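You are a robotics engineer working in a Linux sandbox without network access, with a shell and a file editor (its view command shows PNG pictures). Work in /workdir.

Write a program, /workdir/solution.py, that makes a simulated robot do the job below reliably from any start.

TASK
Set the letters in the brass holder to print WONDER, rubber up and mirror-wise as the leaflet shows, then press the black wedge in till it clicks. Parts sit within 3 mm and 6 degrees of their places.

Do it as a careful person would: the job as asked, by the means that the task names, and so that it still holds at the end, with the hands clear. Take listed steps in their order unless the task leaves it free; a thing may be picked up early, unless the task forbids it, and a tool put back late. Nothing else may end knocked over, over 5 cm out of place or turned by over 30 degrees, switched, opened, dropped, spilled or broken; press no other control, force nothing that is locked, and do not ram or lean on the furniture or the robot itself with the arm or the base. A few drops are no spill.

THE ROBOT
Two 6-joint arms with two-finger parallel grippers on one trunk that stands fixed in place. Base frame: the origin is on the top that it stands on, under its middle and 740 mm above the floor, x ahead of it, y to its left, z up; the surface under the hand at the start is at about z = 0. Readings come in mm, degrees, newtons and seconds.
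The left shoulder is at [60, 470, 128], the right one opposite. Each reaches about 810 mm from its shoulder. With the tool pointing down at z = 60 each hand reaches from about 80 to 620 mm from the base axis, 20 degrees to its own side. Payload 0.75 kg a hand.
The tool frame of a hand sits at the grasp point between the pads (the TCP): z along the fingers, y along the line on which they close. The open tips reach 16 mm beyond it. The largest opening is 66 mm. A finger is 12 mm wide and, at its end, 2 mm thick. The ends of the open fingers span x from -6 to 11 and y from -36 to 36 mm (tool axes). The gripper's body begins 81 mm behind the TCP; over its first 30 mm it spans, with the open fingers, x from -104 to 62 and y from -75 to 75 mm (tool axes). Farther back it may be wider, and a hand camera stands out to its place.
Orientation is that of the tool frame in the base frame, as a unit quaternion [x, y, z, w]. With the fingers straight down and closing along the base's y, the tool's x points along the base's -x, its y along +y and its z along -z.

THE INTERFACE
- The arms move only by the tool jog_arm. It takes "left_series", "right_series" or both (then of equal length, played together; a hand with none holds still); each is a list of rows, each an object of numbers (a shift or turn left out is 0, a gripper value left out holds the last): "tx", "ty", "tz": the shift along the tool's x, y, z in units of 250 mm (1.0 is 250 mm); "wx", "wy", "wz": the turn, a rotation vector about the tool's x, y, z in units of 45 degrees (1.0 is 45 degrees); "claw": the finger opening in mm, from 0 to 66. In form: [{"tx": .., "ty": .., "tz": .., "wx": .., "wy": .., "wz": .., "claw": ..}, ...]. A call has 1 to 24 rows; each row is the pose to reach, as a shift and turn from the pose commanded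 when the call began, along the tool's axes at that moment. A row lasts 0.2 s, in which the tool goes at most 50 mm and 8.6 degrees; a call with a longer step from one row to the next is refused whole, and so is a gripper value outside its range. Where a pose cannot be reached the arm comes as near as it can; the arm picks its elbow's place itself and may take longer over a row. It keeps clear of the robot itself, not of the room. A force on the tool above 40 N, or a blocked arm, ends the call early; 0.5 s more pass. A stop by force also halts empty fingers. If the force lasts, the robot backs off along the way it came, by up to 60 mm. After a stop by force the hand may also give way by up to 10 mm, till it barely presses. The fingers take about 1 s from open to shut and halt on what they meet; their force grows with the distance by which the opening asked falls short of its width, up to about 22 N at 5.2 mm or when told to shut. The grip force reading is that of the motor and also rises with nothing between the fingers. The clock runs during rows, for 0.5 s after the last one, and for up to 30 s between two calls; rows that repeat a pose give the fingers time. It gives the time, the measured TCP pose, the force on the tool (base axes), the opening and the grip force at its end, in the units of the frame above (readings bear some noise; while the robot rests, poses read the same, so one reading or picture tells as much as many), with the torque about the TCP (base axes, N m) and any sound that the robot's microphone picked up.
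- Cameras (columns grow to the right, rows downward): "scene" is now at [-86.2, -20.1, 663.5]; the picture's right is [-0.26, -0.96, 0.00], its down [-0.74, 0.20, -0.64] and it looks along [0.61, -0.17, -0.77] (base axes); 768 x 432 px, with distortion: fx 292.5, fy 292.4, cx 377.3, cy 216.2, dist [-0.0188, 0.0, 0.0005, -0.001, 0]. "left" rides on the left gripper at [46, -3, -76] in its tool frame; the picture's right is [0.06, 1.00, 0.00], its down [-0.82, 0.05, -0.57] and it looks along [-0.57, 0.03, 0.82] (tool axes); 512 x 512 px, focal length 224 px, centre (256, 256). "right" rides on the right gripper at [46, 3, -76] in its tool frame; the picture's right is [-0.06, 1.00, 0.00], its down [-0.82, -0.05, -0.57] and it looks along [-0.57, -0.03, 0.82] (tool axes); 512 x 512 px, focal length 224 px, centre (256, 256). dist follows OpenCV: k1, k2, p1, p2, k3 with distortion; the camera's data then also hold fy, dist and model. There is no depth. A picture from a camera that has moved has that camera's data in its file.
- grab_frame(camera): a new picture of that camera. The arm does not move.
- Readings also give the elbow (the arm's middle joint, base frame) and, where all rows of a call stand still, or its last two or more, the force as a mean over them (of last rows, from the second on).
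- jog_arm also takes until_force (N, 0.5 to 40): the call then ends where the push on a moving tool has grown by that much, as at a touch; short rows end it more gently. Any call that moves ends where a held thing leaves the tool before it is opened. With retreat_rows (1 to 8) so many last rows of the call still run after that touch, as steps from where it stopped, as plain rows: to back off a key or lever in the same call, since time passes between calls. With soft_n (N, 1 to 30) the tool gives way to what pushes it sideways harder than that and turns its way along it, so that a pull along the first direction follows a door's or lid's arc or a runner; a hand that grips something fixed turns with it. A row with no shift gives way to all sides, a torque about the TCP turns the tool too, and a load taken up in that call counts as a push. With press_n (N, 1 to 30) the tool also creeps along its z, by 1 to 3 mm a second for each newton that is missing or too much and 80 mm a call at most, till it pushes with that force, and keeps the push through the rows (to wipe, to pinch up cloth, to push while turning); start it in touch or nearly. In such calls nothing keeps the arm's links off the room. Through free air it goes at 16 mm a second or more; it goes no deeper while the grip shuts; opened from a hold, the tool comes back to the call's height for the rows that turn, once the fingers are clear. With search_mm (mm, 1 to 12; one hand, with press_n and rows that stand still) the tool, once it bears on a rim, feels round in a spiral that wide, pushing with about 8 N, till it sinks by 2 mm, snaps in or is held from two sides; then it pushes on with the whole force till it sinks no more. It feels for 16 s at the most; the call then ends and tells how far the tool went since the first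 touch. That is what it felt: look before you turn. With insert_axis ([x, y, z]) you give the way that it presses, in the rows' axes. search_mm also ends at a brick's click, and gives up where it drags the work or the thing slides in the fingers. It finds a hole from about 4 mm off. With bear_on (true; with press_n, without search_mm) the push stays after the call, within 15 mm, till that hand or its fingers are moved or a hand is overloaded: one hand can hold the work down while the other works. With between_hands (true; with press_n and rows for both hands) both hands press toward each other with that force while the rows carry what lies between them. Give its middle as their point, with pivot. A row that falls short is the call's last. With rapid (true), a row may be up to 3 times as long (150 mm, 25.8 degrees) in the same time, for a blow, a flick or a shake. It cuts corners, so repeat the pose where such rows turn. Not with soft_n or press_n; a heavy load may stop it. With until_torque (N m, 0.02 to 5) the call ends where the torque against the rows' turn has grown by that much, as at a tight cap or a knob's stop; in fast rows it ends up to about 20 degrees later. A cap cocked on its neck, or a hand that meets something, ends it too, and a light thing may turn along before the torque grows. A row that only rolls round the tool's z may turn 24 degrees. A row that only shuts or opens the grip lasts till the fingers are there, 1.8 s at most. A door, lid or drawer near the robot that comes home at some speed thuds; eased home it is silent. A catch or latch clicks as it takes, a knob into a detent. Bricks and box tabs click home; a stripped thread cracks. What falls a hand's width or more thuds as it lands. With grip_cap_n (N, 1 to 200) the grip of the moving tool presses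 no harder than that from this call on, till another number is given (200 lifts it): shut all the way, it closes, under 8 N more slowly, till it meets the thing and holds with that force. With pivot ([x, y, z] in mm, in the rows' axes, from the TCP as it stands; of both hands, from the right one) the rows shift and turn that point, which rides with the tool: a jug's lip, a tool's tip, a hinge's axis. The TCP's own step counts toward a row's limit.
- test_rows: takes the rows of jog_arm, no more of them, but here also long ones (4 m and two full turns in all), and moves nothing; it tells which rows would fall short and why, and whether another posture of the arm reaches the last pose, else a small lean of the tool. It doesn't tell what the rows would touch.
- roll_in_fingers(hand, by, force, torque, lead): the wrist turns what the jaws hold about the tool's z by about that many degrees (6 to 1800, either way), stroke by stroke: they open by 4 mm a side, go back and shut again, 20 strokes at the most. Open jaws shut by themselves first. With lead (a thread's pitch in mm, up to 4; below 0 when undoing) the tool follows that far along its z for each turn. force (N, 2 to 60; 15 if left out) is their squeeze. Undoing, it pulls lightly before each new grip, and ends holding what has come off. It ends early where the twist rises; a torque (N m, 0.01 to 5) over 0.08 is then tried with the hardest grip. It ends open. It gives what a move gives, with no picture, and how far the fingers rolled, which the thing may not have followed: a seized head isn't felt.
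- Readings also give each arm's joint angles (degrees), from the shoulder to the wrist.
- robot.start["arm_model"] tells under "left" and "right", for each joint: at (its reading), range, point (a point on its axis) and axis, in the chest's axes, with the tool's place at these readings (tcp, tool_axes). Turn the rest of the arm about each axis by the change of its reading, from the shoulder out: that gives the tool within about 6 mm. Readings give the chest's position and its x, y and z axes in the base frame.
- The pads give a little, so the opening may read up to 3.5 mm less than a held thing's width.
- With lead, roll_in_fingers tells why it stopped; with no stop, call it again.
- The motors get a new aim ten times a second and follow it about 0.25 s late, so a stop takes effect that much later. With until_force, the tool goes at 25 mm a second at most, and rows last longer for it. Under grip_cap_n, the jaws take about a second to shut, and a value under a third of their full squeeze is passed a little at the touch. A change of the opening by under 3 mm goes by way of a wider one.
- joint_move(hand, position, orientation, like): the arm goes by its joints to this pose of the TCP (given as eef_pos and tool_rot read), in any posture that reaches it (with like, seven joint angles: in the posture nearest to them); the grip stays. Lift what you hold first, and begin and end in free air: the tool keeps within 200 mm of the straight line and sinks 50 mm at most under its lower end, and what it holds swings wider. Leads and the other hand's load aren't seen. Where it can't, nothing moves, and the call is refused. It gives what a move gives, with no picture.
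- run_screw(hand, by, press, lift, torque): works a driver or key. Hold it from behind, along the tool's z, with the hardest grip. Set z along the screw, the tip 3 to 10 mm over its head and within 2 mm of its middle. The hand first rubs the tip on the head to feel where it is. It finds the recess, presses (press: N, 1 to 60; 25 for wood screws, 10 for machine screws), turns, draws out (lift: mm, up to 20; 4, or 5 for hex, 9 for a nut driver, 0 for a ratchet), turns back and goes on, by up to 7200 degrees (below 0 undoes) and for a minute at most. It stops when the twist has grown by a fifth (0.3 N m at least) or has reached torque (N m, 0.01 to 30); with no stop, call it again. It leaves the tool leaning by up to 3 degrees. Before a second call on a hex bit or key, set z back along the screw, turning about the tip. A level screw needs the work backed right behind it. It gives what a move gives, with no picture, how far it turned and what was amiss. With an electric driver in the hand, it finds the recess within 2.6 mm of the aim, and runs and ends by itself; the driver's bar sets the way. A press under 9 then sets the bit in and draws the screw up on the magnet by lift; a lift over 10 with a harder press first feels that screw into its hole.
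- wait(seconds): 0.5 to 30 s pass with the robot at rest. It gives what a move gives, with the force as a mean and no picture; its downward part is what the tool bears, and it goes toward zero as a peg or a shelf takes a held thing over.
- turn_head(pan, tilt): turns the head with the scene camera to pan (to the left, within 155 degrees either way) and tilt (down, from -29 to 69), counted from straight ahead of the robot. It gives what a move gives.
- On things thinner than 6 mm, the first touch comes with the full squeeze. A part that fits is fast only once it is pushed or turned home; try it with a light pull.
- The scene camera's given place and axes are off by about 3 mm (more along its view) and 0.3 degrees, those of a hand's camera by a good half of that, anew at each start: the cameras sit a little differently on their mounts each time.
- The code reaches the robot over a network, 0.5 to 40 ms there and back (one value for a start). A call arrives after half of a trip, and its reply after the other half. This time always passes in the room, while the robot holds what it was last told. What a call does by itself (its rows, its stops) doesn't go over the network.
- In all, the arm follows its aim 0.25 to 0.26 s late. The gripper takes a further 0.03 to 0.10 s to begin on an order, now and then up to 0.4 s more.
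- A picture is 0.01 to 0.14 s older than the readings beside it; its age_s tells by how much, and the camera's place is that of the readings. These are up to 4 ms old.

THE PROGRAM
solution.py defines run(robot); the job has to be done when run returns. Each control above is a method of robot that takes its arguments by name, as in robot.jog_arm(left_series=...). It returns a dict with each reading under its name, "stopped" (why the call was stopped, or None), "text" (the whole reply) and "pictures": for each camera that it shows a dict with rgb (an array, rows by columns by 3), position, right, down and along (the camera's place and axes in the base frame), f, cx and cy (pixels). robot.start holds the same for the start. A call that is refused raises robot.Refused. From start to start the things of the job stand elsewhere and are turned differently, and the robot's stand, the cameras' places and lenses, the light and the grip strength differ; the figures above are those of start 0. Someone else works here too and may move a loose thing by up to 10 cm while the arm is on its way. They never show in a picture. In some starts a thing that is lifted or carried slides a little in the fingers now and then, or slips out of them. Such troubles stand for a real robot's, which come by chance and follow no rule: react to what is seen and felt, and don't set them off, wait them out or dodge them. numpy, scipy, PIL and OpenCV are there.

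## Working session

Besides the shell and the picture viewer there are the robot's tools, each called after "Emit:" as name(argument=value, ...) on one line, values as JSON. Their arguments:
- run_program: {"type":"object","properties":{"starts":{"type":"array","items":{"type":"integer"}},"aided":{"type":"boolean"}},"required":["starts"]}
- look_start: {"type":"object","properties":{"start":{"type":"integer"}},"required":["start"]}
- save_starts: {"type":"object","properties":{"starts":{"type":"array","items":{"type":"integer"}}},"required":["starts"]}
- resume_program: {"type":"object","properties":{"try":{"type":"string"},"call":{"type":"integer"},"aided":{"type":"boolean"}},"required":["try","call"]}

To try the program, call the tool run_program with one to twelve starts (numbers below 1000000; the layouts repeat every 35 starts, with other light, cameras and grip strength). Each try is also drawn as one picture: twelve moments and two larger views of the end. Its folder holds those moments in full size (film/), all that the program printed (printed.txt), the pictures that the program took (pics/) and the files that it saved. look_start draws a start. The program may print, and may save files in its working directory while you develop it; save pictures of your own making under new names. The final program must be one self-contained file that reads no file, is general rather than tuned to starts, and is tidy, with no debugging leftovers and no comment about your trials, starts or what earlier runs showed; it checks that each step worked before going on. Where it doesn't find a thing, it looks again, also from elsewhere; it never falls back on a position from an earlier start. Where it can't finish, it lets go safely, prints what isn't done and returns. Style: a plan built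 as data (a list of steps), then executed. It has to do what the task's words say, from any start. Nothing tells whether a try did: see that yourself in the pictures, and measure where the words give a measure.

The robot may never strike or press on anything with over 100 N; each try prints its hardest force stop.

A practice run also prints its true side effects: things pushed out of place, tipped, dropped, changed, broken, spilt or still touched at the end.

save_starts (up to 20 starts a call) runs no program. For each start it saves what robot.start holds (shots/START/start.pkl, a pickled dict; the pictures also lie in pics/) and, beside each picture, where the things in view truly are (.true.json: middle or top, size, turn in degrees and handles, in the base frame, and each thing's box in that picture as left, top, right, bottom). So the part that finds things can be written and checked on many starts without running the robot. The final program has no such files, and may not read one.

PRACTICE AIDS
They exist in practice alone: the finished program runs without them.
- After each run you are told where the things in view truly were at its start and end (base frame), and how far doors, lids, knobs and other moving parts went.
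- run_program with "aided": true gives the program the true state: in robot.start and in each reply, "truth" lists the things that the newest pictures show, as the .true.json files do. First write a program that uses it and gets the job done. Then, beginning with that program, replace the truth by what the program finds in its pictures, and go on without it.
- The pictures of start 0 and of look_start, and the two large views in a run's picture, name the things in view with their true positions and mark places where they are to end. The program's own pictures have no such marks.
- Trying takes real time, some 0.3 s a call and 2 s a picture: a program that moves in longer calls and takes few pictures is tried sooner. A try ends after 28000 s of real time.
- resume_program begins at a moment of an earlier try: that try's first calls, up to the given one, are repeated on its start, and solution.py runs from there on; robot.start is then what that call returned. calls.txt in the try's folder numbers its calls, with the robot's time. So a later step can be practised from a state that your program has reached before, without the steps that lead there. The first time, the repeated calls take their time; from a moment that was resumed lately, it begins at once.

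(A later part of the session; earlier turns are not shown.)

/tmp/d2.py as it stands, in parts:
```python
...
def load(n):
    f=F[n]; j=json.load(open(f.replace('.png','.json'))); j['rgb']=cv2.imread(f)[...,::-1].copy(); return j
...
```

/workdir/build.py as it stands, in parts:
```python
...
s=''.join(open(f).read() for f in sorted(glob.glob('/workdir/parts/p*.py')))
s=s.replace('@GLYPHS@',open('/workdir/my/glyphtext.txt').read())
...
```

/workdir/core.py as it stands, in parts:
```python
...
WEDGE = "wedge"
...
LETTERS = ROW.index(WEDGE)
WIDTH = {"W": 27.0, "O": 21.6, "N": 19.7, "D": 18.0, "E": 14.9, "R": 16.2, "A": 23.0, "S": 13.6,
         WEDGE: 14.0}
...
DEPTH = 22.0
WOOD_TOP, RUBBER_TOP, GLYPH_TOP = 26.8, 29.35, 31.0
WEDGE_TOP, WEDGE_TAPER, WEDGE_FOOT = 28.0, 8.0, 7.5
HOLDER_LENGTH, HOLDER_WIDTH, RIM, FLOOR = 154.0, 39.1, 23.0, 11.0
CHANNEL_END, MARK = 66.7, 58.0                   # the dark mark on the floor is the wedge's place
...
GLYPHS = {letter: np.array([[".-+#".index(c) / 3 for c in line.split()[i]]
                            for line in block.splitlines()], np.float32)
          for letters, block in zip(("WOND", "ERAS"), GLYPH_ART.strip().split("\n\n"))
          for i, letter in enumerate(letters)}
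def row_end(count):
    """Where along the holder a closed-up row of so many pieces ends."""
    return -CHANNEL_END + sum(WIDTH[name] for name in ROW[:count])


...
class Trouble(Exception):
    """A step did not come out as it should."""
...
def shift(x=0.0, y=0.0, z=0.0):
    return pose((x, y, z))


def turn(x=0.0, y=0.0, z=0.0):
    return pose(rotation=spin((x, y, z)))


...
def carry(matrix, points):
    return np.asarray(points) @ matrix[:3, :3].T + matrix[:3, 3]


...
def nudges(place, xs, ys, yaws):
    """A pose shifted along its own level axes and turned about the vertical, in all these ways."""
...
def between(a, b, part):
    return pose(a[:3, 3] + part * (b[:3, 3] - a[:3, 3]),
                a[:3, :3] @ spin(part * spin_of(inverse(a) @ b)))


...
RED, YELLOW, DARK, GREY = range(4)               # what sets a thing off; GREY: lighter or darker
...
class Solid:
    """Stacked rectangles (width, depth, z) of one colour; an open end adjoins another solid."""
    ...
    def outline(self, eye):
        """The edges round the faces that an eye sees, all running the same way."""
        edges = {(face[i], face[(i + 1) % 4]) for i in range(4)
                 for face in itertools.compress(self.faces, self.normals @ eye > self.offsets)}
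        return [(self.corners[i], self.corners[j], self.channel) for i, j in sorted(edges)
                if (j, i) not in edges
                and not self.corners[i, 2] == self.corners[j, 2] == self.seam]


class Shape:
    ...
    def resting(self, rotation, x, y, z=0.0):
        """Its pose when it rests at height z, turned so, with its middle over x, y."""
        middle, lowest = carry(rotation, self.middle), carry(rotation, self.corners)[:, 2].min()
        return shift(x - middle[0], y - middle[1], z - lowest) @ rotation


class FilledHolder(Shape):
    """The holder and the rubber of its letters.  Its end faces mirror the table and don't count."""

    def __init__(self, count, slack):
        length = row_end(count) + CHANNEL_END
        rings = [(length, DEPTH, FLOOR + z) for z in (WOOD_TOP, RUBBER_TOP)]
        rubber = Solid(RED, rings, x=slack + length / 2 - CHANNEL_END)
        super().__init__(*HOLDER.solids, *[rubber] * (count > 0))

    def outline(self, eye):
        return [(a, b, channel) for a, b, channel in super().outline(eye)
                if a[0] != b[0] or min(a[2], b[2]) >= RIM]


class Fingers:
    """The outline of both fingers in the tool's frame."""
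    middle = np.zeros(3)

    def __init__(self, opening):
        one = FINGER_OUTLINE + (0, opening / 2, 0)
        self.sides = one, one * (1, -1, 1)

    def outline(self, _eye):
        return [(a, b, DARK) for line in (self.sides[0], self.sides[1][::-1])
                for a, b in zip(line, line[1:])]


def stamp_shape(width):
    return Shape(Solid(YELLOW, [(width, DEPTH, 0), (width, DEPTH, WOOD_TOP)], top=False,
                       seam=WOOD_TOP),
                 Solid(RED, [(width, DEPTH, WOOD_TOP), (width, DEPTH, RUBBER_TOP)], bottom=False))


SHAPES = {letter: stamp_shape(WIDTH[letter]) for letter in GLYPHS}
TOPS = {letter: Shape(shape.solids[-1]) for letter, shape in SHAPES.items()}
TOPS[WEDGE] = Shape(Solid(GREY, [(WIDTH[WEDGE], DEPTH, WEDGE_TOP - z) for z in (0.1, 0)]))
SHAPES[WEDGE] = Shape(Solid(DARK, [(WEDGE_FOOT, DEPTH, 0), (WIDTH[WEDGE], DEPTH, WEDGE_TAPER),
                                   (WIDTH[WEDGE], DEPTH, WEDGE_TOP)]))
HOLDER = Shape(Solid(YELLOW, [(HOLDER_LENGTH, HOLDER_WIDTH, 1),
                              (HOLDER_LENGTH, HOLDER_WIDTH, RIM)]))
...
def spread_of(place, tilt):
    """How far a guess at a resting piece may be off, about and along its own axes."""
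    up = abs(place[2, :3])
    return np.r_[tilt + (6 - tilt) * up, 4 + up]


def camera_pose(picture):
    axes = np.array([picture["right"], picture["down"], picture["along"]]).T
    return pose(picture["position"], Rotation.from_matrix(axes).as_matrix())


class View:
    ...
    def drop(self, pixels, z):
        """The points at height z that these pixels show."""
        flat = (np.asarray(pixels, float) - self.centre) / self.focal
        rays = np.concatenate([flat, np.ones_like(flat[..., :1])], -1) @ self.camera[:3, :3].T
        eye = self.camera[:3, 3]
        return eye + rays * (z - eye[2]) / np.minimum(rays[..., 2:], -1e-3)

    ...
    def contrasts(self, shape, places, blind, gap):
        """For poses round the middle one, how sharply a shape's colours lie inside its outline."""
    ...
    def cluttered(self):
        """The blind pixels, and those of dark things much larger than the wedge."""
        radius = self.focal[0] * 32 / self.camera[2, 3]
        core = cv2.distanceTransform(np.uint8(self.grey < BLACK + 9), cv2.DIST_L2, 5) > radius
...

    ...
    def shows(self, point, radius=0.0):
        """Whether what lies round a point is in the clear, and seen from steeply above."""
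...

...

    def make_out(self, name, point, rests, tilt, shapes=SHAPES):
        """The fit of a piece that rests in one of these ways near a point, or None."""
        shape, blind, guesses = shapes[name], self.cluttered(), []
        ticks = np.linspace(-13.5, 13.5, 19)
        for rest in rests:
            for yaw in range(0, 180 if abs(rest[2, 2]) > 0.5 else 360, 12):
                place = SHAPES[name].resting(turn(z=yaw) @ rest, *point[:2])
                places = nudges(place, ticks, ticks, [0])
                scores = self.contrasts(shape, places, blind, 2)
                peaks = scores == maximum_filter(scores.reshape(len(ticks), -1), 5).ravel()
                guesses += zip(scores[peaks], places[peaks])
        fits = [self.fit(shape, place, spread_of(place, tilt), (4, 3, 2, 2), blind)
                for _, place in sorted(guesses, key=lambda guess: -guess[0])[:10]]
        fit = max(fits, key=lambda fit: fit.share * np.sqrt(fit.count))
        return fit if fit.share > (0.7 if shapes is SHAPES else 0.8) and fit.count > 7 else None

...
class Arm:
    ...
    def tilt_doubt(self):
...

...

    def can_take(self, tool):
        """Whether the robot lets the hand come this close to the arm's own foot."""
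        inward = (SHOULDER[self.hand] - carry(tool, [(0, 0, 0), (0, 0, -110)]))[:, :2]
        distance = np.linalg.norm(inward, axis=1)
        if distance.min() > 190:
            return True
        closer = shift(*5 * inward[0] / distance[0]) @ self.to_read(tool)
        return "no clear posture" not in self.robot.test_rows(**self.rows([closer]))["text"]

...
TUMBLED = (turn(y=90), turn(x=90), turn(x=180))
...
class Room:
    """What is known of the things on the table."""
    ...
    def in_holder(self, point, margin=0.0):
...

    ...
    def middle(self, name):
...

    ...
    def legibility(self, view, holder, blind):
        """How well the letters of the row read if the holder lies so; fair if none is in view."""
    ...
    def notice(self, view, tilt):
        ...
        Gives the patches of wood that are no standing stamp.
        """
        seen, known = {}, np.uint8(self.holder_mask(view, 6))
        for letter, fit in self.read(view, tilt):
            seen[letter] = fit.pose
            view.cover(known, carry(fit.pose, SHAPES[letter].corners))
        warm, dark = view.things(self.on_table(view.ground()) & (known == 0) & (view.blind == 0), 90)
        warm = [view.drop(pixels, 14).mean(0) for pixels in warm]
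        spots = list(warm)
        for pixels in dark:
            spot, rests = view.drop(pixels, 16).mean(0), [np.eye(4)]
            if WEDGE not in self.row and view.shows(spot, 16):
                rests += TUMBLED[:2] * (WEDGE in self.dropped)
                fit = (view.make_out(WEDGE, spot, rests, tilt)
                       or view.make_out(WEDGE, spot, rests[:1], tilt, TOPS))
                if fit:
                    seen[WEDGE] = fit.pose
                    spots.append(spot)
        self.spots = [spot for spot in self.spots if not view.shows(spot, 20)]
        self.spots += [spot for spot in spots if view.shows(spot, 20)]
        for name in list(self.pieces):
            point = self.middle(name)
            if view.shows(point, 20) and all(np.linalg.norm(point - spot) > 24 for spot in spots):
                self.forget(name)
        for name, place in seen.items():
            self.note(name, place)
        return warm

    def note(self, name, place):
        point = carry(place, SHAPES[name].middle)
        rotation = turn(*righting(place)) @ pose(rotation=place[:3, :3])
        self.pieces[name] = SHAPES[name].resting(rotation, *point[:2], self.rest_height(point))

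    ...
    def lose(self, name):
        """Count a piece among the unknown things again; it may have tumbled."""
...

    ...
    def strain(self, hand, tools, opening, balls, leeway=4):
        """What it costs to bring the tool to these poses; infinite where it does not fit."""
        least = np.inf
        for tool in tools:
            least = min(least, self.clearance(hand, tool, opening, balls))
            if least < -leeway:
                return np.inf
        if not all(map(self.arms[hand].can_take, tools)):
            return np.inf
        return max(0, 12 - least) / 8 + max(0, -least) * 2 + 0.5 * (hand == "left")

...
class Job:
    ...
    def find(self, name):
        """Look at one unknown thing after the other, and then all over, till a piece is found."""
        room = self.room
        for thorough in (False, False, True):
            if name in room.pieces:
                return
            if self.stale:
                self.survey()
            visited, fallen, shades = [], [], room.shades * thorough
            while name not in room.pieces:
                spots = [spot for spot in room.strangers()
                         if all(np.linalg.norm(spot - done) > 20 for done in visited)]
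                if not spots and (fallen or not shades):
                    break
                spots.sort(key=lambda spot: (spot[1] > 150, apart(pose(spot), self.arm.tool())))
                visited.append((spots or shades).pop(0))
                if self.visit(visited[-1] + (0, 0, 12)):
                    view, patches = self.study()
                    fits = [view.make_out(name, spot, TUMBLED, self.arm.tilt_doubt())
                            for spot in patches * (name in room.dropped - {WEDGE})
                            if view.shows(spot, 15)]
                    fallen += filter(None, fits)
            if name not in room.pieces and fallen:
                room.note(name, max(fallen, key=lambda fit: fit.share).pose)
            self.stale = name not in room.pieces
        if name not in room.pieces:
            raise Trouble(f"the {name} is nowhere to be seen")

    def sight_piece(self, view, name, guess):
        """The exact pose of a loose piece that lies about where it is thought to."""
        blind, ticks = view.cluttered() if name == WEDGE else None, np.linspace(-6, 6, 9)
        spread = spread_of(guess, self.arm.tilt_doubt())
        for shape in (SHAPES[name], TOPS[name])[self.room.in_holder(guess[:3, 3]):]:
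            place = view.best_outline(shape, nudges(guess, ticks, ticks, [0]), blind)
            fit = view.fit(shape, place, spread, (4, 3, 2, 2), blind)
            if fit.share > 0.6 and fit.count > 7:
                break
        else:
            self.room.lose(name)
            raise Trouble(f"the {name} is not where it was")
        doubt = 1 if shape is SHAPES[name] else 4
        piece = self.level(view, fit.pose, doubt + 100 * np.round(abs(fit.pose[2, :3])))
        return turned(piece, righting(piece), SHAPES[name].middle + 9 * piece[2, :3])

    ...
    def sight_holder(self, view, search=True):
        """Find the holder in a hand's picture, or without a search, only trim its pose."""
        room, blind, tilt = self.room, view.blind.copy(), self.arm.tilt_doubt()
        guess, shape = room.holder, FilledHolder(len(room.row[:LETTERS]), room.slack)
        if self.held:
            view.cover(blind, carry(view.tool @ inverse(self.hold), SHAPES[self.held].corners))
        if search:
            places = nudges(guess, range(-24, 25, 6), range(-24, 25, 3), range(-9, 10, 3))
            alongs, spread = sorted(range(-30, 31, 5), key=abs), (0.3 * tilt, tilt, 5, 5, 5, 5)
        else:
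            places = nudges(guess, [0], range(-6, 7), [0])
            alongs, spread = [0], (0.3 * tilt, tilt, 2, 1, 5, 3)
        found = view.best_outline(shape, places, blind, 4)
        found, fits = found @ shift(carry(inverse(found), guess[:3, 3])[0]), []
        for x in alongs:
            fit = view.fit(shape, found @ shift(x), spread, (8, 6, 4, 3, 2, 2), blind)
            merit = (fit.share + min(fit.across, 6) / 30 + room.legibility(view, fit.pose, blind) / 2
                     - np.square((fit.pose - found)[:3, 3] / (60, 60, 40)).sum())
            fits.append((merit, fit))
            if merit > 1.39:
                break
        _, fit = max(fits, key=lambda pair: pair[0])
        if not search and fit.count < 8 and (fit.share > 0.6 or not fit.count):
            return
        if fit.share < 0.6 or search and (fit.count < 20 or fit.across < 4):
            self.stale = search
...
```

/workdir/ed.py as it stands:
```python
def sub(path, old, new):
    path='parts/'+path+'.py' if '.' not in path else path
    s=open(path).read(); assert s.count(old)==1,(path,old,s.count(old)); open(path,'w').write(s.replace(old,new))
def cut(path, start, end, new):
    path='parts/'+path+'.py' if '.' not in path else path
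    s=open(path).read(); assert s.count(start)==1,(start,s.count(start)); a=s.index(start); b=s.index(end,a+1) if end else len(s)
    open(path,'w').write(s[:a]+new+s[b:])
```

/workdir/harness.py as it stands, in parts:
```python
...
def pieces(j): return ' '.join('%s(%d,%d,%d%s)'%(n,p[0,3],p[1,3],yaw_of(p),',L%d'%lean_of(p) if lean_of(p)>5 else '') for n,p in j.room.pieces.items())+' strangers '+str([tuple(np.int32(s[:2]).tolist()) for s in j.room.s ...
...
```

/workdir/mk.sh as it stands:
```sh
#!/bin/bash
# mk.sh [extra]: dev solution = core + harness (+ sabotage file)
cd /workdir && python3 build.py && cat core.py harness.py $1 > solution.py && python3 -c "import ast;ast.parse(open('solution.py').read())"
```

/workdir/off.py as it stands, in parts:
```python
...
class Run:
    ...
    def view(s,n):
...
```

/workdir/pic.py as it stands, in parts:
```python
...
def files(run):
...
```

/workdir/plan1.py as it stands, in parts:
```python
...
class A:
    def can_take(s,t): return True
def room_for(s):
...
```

```bash
cd /workdir; cat > e2.py <<'E'
from ed import *
sub('p2','''        """The edges round the faces that an eye sees, all running the same way."""''',
'''        """The edges round the faces that an eye sees, running one way; if grey, also those between."""''')
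sub('p2','''                if (j, i) not in edges
''','''                if ((j, i) not in edges or self.channel == GREY and i < j)
''')
cut('p2','class FilledHolder','class Fingers','''class FilledHolder(Shape):
    """The holder and the rubber of its letters, with or without the ends of the row."""

    def __init__(self, count, slack, row_ends):
        length, self.row_ends = row_end(count) + CHANNEL_END, row_ends
        rings = [(length, DEPTH, FLOOR + z) for z in (WOOD_TOP, RUBBER_TOP)]
        rubber = Solid(RED, rings, x=slack + length / 2 - CHANNEL_END)
        super().__init__(*HOLDER.solids, *[rubber] * (count > 0))

    def outline(self, eye):
        """The holder's end faces mirror the table, so only their upper edges count."""
        return [(a, b, channel) for a, b, channel in super().outline(eye)
                if a[0] != b[0] or (self.row_ends if channel == RED else a[2] == b[2] == RIM)]


''')
cut('p2','SHAPES = {letter','HOLDER = Shape','''SHAPES = {letter: stamp_shape(WIDTH[letter]) for letter in GLYPHS}
TOPS = {letter: Shape(shape.solids[-1]) for letter, shape in SHAPES.items()}
WEDGE_RINGS = [(WEDGE_FOOT, DEPTH, 0), *((WIDTH[WEDGE], DEPTH, z) for z in (WEDGE_TAPER, WEDGE_TOP))]
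SHAPES[WEDGE] = Shape(Solid(DARK, WEDGE_RINGS))
TOPS[WEDGE] = Shape(Solid(GREY, WEDGE_RINGS, seam=WEDGE_TAPER))      # for before other dark things
''')
cut('p2','    def make_out(',None,'''    def make_out(self, shape, guesses, tilt, least, span=13.5):
        """The fit of a shape near one of these poses, if it meets the least share; else None."""
        blind, ticks, peaks = self.cluttered(), np.arange(-span, span + 1, 1.5), []
        for guess in guesses:
            places = nudges(guess, ticks, ticks, [0])
            scores = self.contrasts(shape, places, blind, 2)
            best = scores == maximum_filter(scores.reshape(len(ticks), -1), 5).ravel()
            peaks += zip(scores[best], places[best])
        fit = max((self.fit(shape, place, spread_of(place, tilt), (4, 3, 2, 2), blind)
                   for _, place in sorted(peaks, key=lambda peak: -peak[0])[:10]), key=weight_of)
        return fit if fit.share > least and fit.count > 6 + (least > 0.6) else None
''')
sub('p2','''def camera_pose(''','''def weight_of(fit):
    return fit.share * np.sqrt(fit.count)


def lying(name, point, rests):
    """The poses of a piece that rests in one of these ways at a point, turned anyhow."""
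    return [SHAPES[name].resting(turn(z=yaw) @ rest, *point[:2])
            for rest in rests for yaw in range(0, 180 if abs(rest[2, 2]) > 0.5 else 360, 12)]


def camera_pose(''')
cut('p4','        spots = list(warm)','        self.spots = [spot for spot in self.spots if not view.shows','''        spots = list(warm)
        if wedge := self.spot_wedge(view, [view.drop(pixels, 16).mean(0) for pixels in dark], tilt):
            seen[WEDGE] = wedge.pose
            spots.append(carry(wedge.pose, SHAPES[WEDGE].middle))
''')
sub('p4','''    def note(self, name, place):''','''    def spot_wedge(self, view, spots, tilt):
        """The fit of the loose wedge at one of these dark spots, or where it was before."""
        rests, fits = [np.eye(4), *TUMBLED[:2] * (WEDGE in self.dropped)], []
        for spot in spots * (WEDGE not in self.row):
            if view.shows(spot, 16):
                fits.append(view.make_out(SHAPES[WEDGE], lying(WEDGE, spot, rests), tilt, 0.7)
                            or view.make_out(TOPS[WEDGE], lying(WEDGE, spot, rests[:1]), tilt, 0.8))
        if not any(fits) and WEDGE in self.pieces and view.shows(self.middle(WEDGE), 16):
            fits.append(view.make_out(TOPS[WEDGE], [self.pieces[WEDGE]], tilt, 0.55))
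        return max(filter(None, fits), key=weight_of, default=None)

    def note(self, name, place):''')
sub('p5','''                    fits = [view.make_out(name, spot, TUMBLED, self.arm.tilt_doubt())
''','''                    tilt = self.arm.tilt_doubt()
                    fits = [view.make_out(SHAPES[name], lying(name, spot, TUMBLED), tilt, 0.7)
''')
cut('p5','        blind, ticks = view.cluttered() if name == WEDGE','        piece = self.level(view, fit.pose, doubt','''        tilt, span = self.arm.tilt_doubt(), 6 if self.room.in_holder(guess[:3, 3]) else 13.5
        whole = view.make_out(SHAPES[name], [guess], tilt, 0.7, span)
        fit = whole or view.make_out(TOPS[name], [guess], tilt, 0.55, span)
        if not fit:
            self.room.lose(name)
            raise Trouble(f"the {name} is not where it was")
        doubt = 1 if whole else 4
''')
sub('p5','''        guess, shape = room.holder, FilledHolder(len(room.row[:LETTERS]), room.slack)
        if self.held:''','''        by_row = bool(self.held)                 # a piece is set by the row, wherever that stands
        guess, shape = room.holder, FilledHolder(len(room.row[:LETTERS]), room.slack, by_row)
        if self.held:''')
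sub('p5','''            merit = (fit.share + min(fit.across, 6) / 30 + room.legibility(view, fit.pose, blind) / 2
''','''            legibility = room.legibility(view, fit.pose, blind) if by_row else 0.5
            merit = (fit.share + min(fit.across, 6) / 30 + legibility / 2
''')
sub('p3','''    def can_take(self, tool):''','''    def can_take(self, tool, margin=5):''')
sub('p3','shift(*5 * inward[0]','shift(*margin * inward[0]')
sub('p4','''        if not all(map(self.arms[hand].can_take, tools)):
            return np.inf''','''        if not all(self.arms[hand].can_take(tool, min(5, 10 - leeway)) for tool in tools):
            return np.inf''')
sub('plan1.py','can_take(s,t)','can_take(s,t,m=0)')
E
python3 e2.py; ./mk.sh; cat > q12.py <<'E'
# replay sight_piece on recorded states
from off import *
class J(Job):
    def __init__(s): pass
    def level(s,view,place,spread): s.raw=place; s.doubt=min(spread); return place
tot=0
for run in sys.argv[1:]:
  r=Run(run); rec=pickle.load(open(f'runs/{r.run}/rec.pkl','rb'))
  for i,(n,name,a,k,st) in enumerate(rec):
    if name=='sight_piece':
        v=r.view(n); v.camera=st['camera']; v.tool=st['tool']; tot+=1
        j=J(); j.room=Room(r.arms); j.arm=r.arms[r.hand]; j.arm.tilt_doubt=lambda: st['tilt']; j.room.holder=st['holder']
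        old=[l for l in r.lines if l.split()[0]==str(n) and 'sight_piece ->' in l]; old=np.array(old[0].split('[')[1].split(']')[0].split(),float) if old else None
        try: p=j.sight_piece(v,*a)
        except Trouble as t: p=None
        if p is None or old is None or np.linalg.norm(p[:3,3]-old)>2.5 or j.doubt>1: print(r.run,n,a[0],'new',p is not None and (p[:3,3],j.doubt),'old',old,flush=True)
print(tot)
E
(python3 q12.py 25.18 24.18 25.32 25.35 25.36 25.37 25.38 24.29 > my/a.txt & python3 q12.py 24.31 25.39 25.40 25.41 25.42 25.43 25.44 24.30 24.33 24.34 > my/b.txt; wait); cat my/a.txt my/b.txt
```

```text
025_start18 841 wedge new (array([ 171.8, -428.3,   -3.2]), np.float64(1.0)) old [ 191.1 -438.4    0.9]
025_start18 846 wedge new (array([ 171.1, -428.9,   -2.4]), np.float64(1.0)) old None
025_start18 980 wedge new (array([ 174.9, -429.6,   -0.1]), np.float64(4.0)) old [ 174.9 -429.6   -0. ]
025_start18 1481 wedge new (array([ 175.8, -429.9,   -1.7]), np.float64(4.0)) old [ 175.8 -429.9   -1.8]
025_start18 1738 wedge new (array([ 171.8, -428.3,   -3.1]), np.float64(1.0)) old [ 189.7 -437.7    0. ]
025_start18 1742 wedge new (array([ 170.7, -428.8,   -2.4]), np.float64(1.0)) old None
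025_start18 1937 wedge new (array([ 177. , -431.2,   -2.3]), np.float64(1.0)) old [ 180.5 -431.2   -0. ]
024_start18 519 wedge new (array([ 178.2, -429.6,    0.5]), np.float64(4.0)) old [ 178.6 -428.7    0.2]
025_start36 42 R new False old None
024_start29 74 R new (array([356.2, 180.3,   9. ]), np.float64(1.0)) old None
151
024_start31 345 wedge new (array([  57.5, -351.4,   -2.2]), np.float64(4.0)) old [  57.5 -351.5   -2.2]
025_start40 277 O new False old None
024_start34 101 D new False old None
162
```

```bash
cd /workdir && ls && wc -l parts/* && cat parts/p1*
```

```text
__pycache__
an1.py
build.py
cal1.py
cal2.py
cal3.py
cal4.py
cal5.py
cal6.py
cal7.py
core.py
crop.py
dev.py
devlog.py
e1.py
e2.py
ed.py
exp1.py
g1.py
g2.py
g3.py
g4.py
g5.py
g6.py
harness.py
mk.sh
mont.py
my
off.py
parts
pic.py
pics
plan1.py
q1.py
q10.py
q11.py
q12.py
q2.py
q3.py
q4.py
q5.py
q6.py
q7.py
q8.py
q9.py
r1.py
r2.py
r3.py
runs
shots
sm.py
solution.py
start0
t1.py
t2.py
t3.py
tab.py
topview.py
v1.py
v2.py
v3.py
v4.py
w1.py
w2.py
w3.py
w4.py
w5.py
w6.py
  184 parts/p1.py
  371 parts/p2.py
  176 parts/p3.py
  460 parts/p4.py
  509 parts/p5.py
 1700 total
"""Set the rubber letters of WONDER into the brass holder and lock them with the wedge.

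Lengths are in mm, angles in degrees, poses are 4 x 4 matrices in the base frame.  A piece's own
frame has its origin under its foot, z up and x along the line of type.  The holder's x points to
the end that takes the wedge, so a piece that is set has the holder's axes.
"""
import itertools
from collections import namedtuple

import cv2
import numpy as np
from scipy.ndimage import gaussian_filter1d, maximum_filter
from scipy.spatial.transform import Rotation

# ------------------------------------------------------------------------------------- the things

WEDGE = "wedge"
ROW = ("R", "E", "D", "N", "O", "W", WEDGE)      # from the holder's plain end, as in the leaflet
LETTERS = ROW.index(WEDGE)
WIDTH = {"W": 27.0, "O": 21.6, "N": 19.7, "D": 18.0, "E": 14.9, "R": 16.2, "A": 23.0, "S": 13.6,
         WEDGE: 14.0}
TWO_WAY = ("O", "N", "S", WEDGE)                 # the same after half a turn
DEPTH = 22.0
WOOD_TOP, RUBBER_TOP, GLYPH_TOP = 26.8, 29.35, 31.0
WEDGE_TOP, WEDGE_TAPER, WEDGE_FOOT = 28.0, 8.0, 7.5
HOLDER_LENGTH, HOLDER_WIDTH, RIM, FLOOR = 154.0, 39.1, 23.0, 11.0
CHANNEL_END, MARK = 66.7, 58.0                   # the dark mark on the floor is the wedge's place
GAP = 7.0                                        # between the row and a letter that is let down

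GLYPH_ART = """
@GLYPHS@
"""
GLYPHS = {letter: np.array([[".-+#".index(c) / 3 for c in line.split()[i]]
                            for line in block.splitlines()], np.float32)
          for letters, block in zip(("WOND", "ERAS"), GLYPH_ART.strip().split("\n\n"))
          for i, letter in enumerate(letters)}


def row_end(count):
    """Where along the holder a closed-up row of so many pieces ends."""
    return -CHANNEL_END + sum(WIDTH[name] for name in ROW[:count])


def slot(name):
    """Where the middle of a piece belongs along the holder."""
    return row_end(ROW.index(name)) + WIDTH[name] / 2 + (name == WEDGE)


def most_slack(name):
    """How far a row that ends with this piece may stop short, and leave room for the next one."""
    return max(0.0, CHANNEL_END - row_end(ROW.index(name) + 2) - 2 * GAP)


class Trouble(Exception):
    """A step did not come out as it should."""


# ------------------------------------------------------------------------------------------ poses

def pose(position=(0, 0, 0), rotation=None):
    matrix = np.eye(4)
    matrix[:3, 3] = position
    if rotation is not None:
        matrix[:3, :3] = rotation
    return matrix


def spin(vector):
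    return Rotation.from_rotvec(vector, degrees=True).as_matrix()


def spin_of(rotation):
    return Rotation.from_matrix(rotation[:3, :3]).as_rotvec(degrees=True)


def shift(x=0.0, y=0.0, z=0.0):
    return pose((x, y, z))


def turn(x=0.0, y=0.0, z=0.0):
    return pose(rotation=spin((x, y, z)))


def upright(x, y, yaw, z=0.0):
    return shift(x, y, z) @ turn(z=yaw)


def inverse(matrix):
    return pose(-matrix[:3, :3].T @ matrix[:3, 3], matrix[:3, :3].T)


def carry(matrix, points):
    return np.asarray(points) @ matrix[:3, :3].T + matrix[:3, 3]


def yaw_of(matrix):
    return np.degrees(np.arctan2(matrix[1, 0], matrix[0, 0]))


def lean_of(matrix):
    return np.degrees(np.arccos(np.clip(matrix[2, 2], -1, 1)))


def righting(place, axis=2):
    """The least turn that brings a face of a block square to an axis: flat, for the vertical."""
    normal = place[:3, np.argmax(abs(place[axis, :3]))]
    sine = np.cross(normal * np.sign(normal[axis]), np.eye(3)[axis])
    return np.degrees(sine / np.sinc(np.arcsin(np.linalg.norm(sine)) / np.pi))


def turned(place, vector, point):
    """A pose turned in the base frame about one of its own points."""
    pivot = pose(carry(place, point))
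    return pivot @ turn(*vector) @ inverse(pivot) @ place


def angle_between(a, b):
    return np.linalg.norm(spin_of(inverse(a) @ b))


def nudges(place, xs, ys, yaws):
    """A pose shifted along its own level axes and turned about the vertical, in all these ways."""
    frame = upright(*place[:2, 3], yaw_of(place))
    grid = np.array(list(itertools.product(xs, ys, yaws)), float)
    moves = np.tile(np.eye(4), (len(grid), 1, 1))
    moves[:, :3, :3], moves[:, :2, 3] = spin(grid[:, 2:] * (0, 0, 1)), grid[:, :2]
    return frame @ moves @ inverse(frame) @ place


def wrap(angle, period=360):
    return (angle + period / 2) % period - period / 2


def apart(a, b):
    """Level distance between two poses."""
    return np.hypot(*(a[:2, 3] - b[:2, 3]))


def between(a, b, part):
    return pose(a[:3, 3] + part * (b[:3, 3] - a[:3, 3]),
                a[:3, :3] @ spin(part * spin_of(inverse(a) @ b)))


# ------------------------------------------------------------------------------------- kinematics

SIDE = {"left": 1, "right": -1}
SHOULDER = {hand: np.array([60.0, 470.0 * side, 128.0]) for hand, side in SIDE.items()}
UPPER_ARM, FOREARM, HAND_LENGTH = np.array([59.55, 0.0, 300.0]), 300.0, 199.8
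JOINT_RANGE = np.array([[-175, -104, 2, -175, -105, -175], [175, 70, 178, 175, 126, 175]])
FLANGE = np.array([[0.0, 0.0, 1.0], [0.0, 1.0, 0.0], [-1.0, 0.0, 0.0]])
DOWN = turn(y=180)                               # fingers down, the camera looking along +x
Chain = namedtuple("Chain", "tool axes points")


def forward(hand, joints):
    """The tool's pose, and each joint's axis and place.  Both arms count as the right one."""
    links = ((2, (0, 0, 0)), (1, UPPER_ARM), (1, (FOREARM, 0, 0)), (0, (0, 0, 0)),
             (1, (0, 0, 0)), (0, (HAND_LENGTH, 0, 0)))
    place, rotation, axes, points = SHOULDER[hand], np.eye(3), [], []
    for angle, (axis, link) in zip(np.subtract(joints, (0, 0, 90, 0, 0, 0)), links):
        axes.append(rotation[:, axis])
        points.append(place)
        rotation = rotation @ spin(np.eye(3)[axis] * angle)
        place = place + rotation @ link
    return Chain(pose(place, rotation @ FLANGE), np.array(axes), np.array(points))


def joints_for(hand, tool):
    """The joint angles for a tool pose; out of reach, those of the stretched arm."""
    wrist = tool[:3, 3] - HAND_LENGTH * tool[:3, 2] - SHOULDER[hand]
    span, upper = np.linalg.norm(wrist), np.linalg.norm(UPPER_ARM)
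    cosines = ((upper ** 2 + span ** 2 - FOREARM ** 2) / (2 * upper * span),
               (upper ** 2 + FOREARM ** 2 - span ** 2) / (2 * upper * FOREARM))
    at_shoulder, at_elbow = np.degrees(np.arccos(np.clip(cosines, -1, 1)))
    crook, swing, rise = np.degrees(np.arctan2((UPPER_ARM[0], wrist[1], wrist[2]),
                                               (UPPER_ARM[2], wrist[0], np.hypot(*wrist[:2]))))
    shoulder, elbow = 90 - rise - at_shoulder - crook, 180 - at_elbow + crook
    forearm = spin((0, 0, swing)) @ spin((0, shoulder + elbow - 90, 0))
    m = forearm.T @ tool[:3, :3] @ FLANGE.T
    wrist_joints = np.arctan2((m[1, 0], np.hypot(m[0, 1], m[0, 2]), m[0, 1]),
                              (-m[2, 0], m[0, 0], m[0, 2]))
    return np.r_[swing, shoulder, elbow, np.degrees(wrist_joints)]
```

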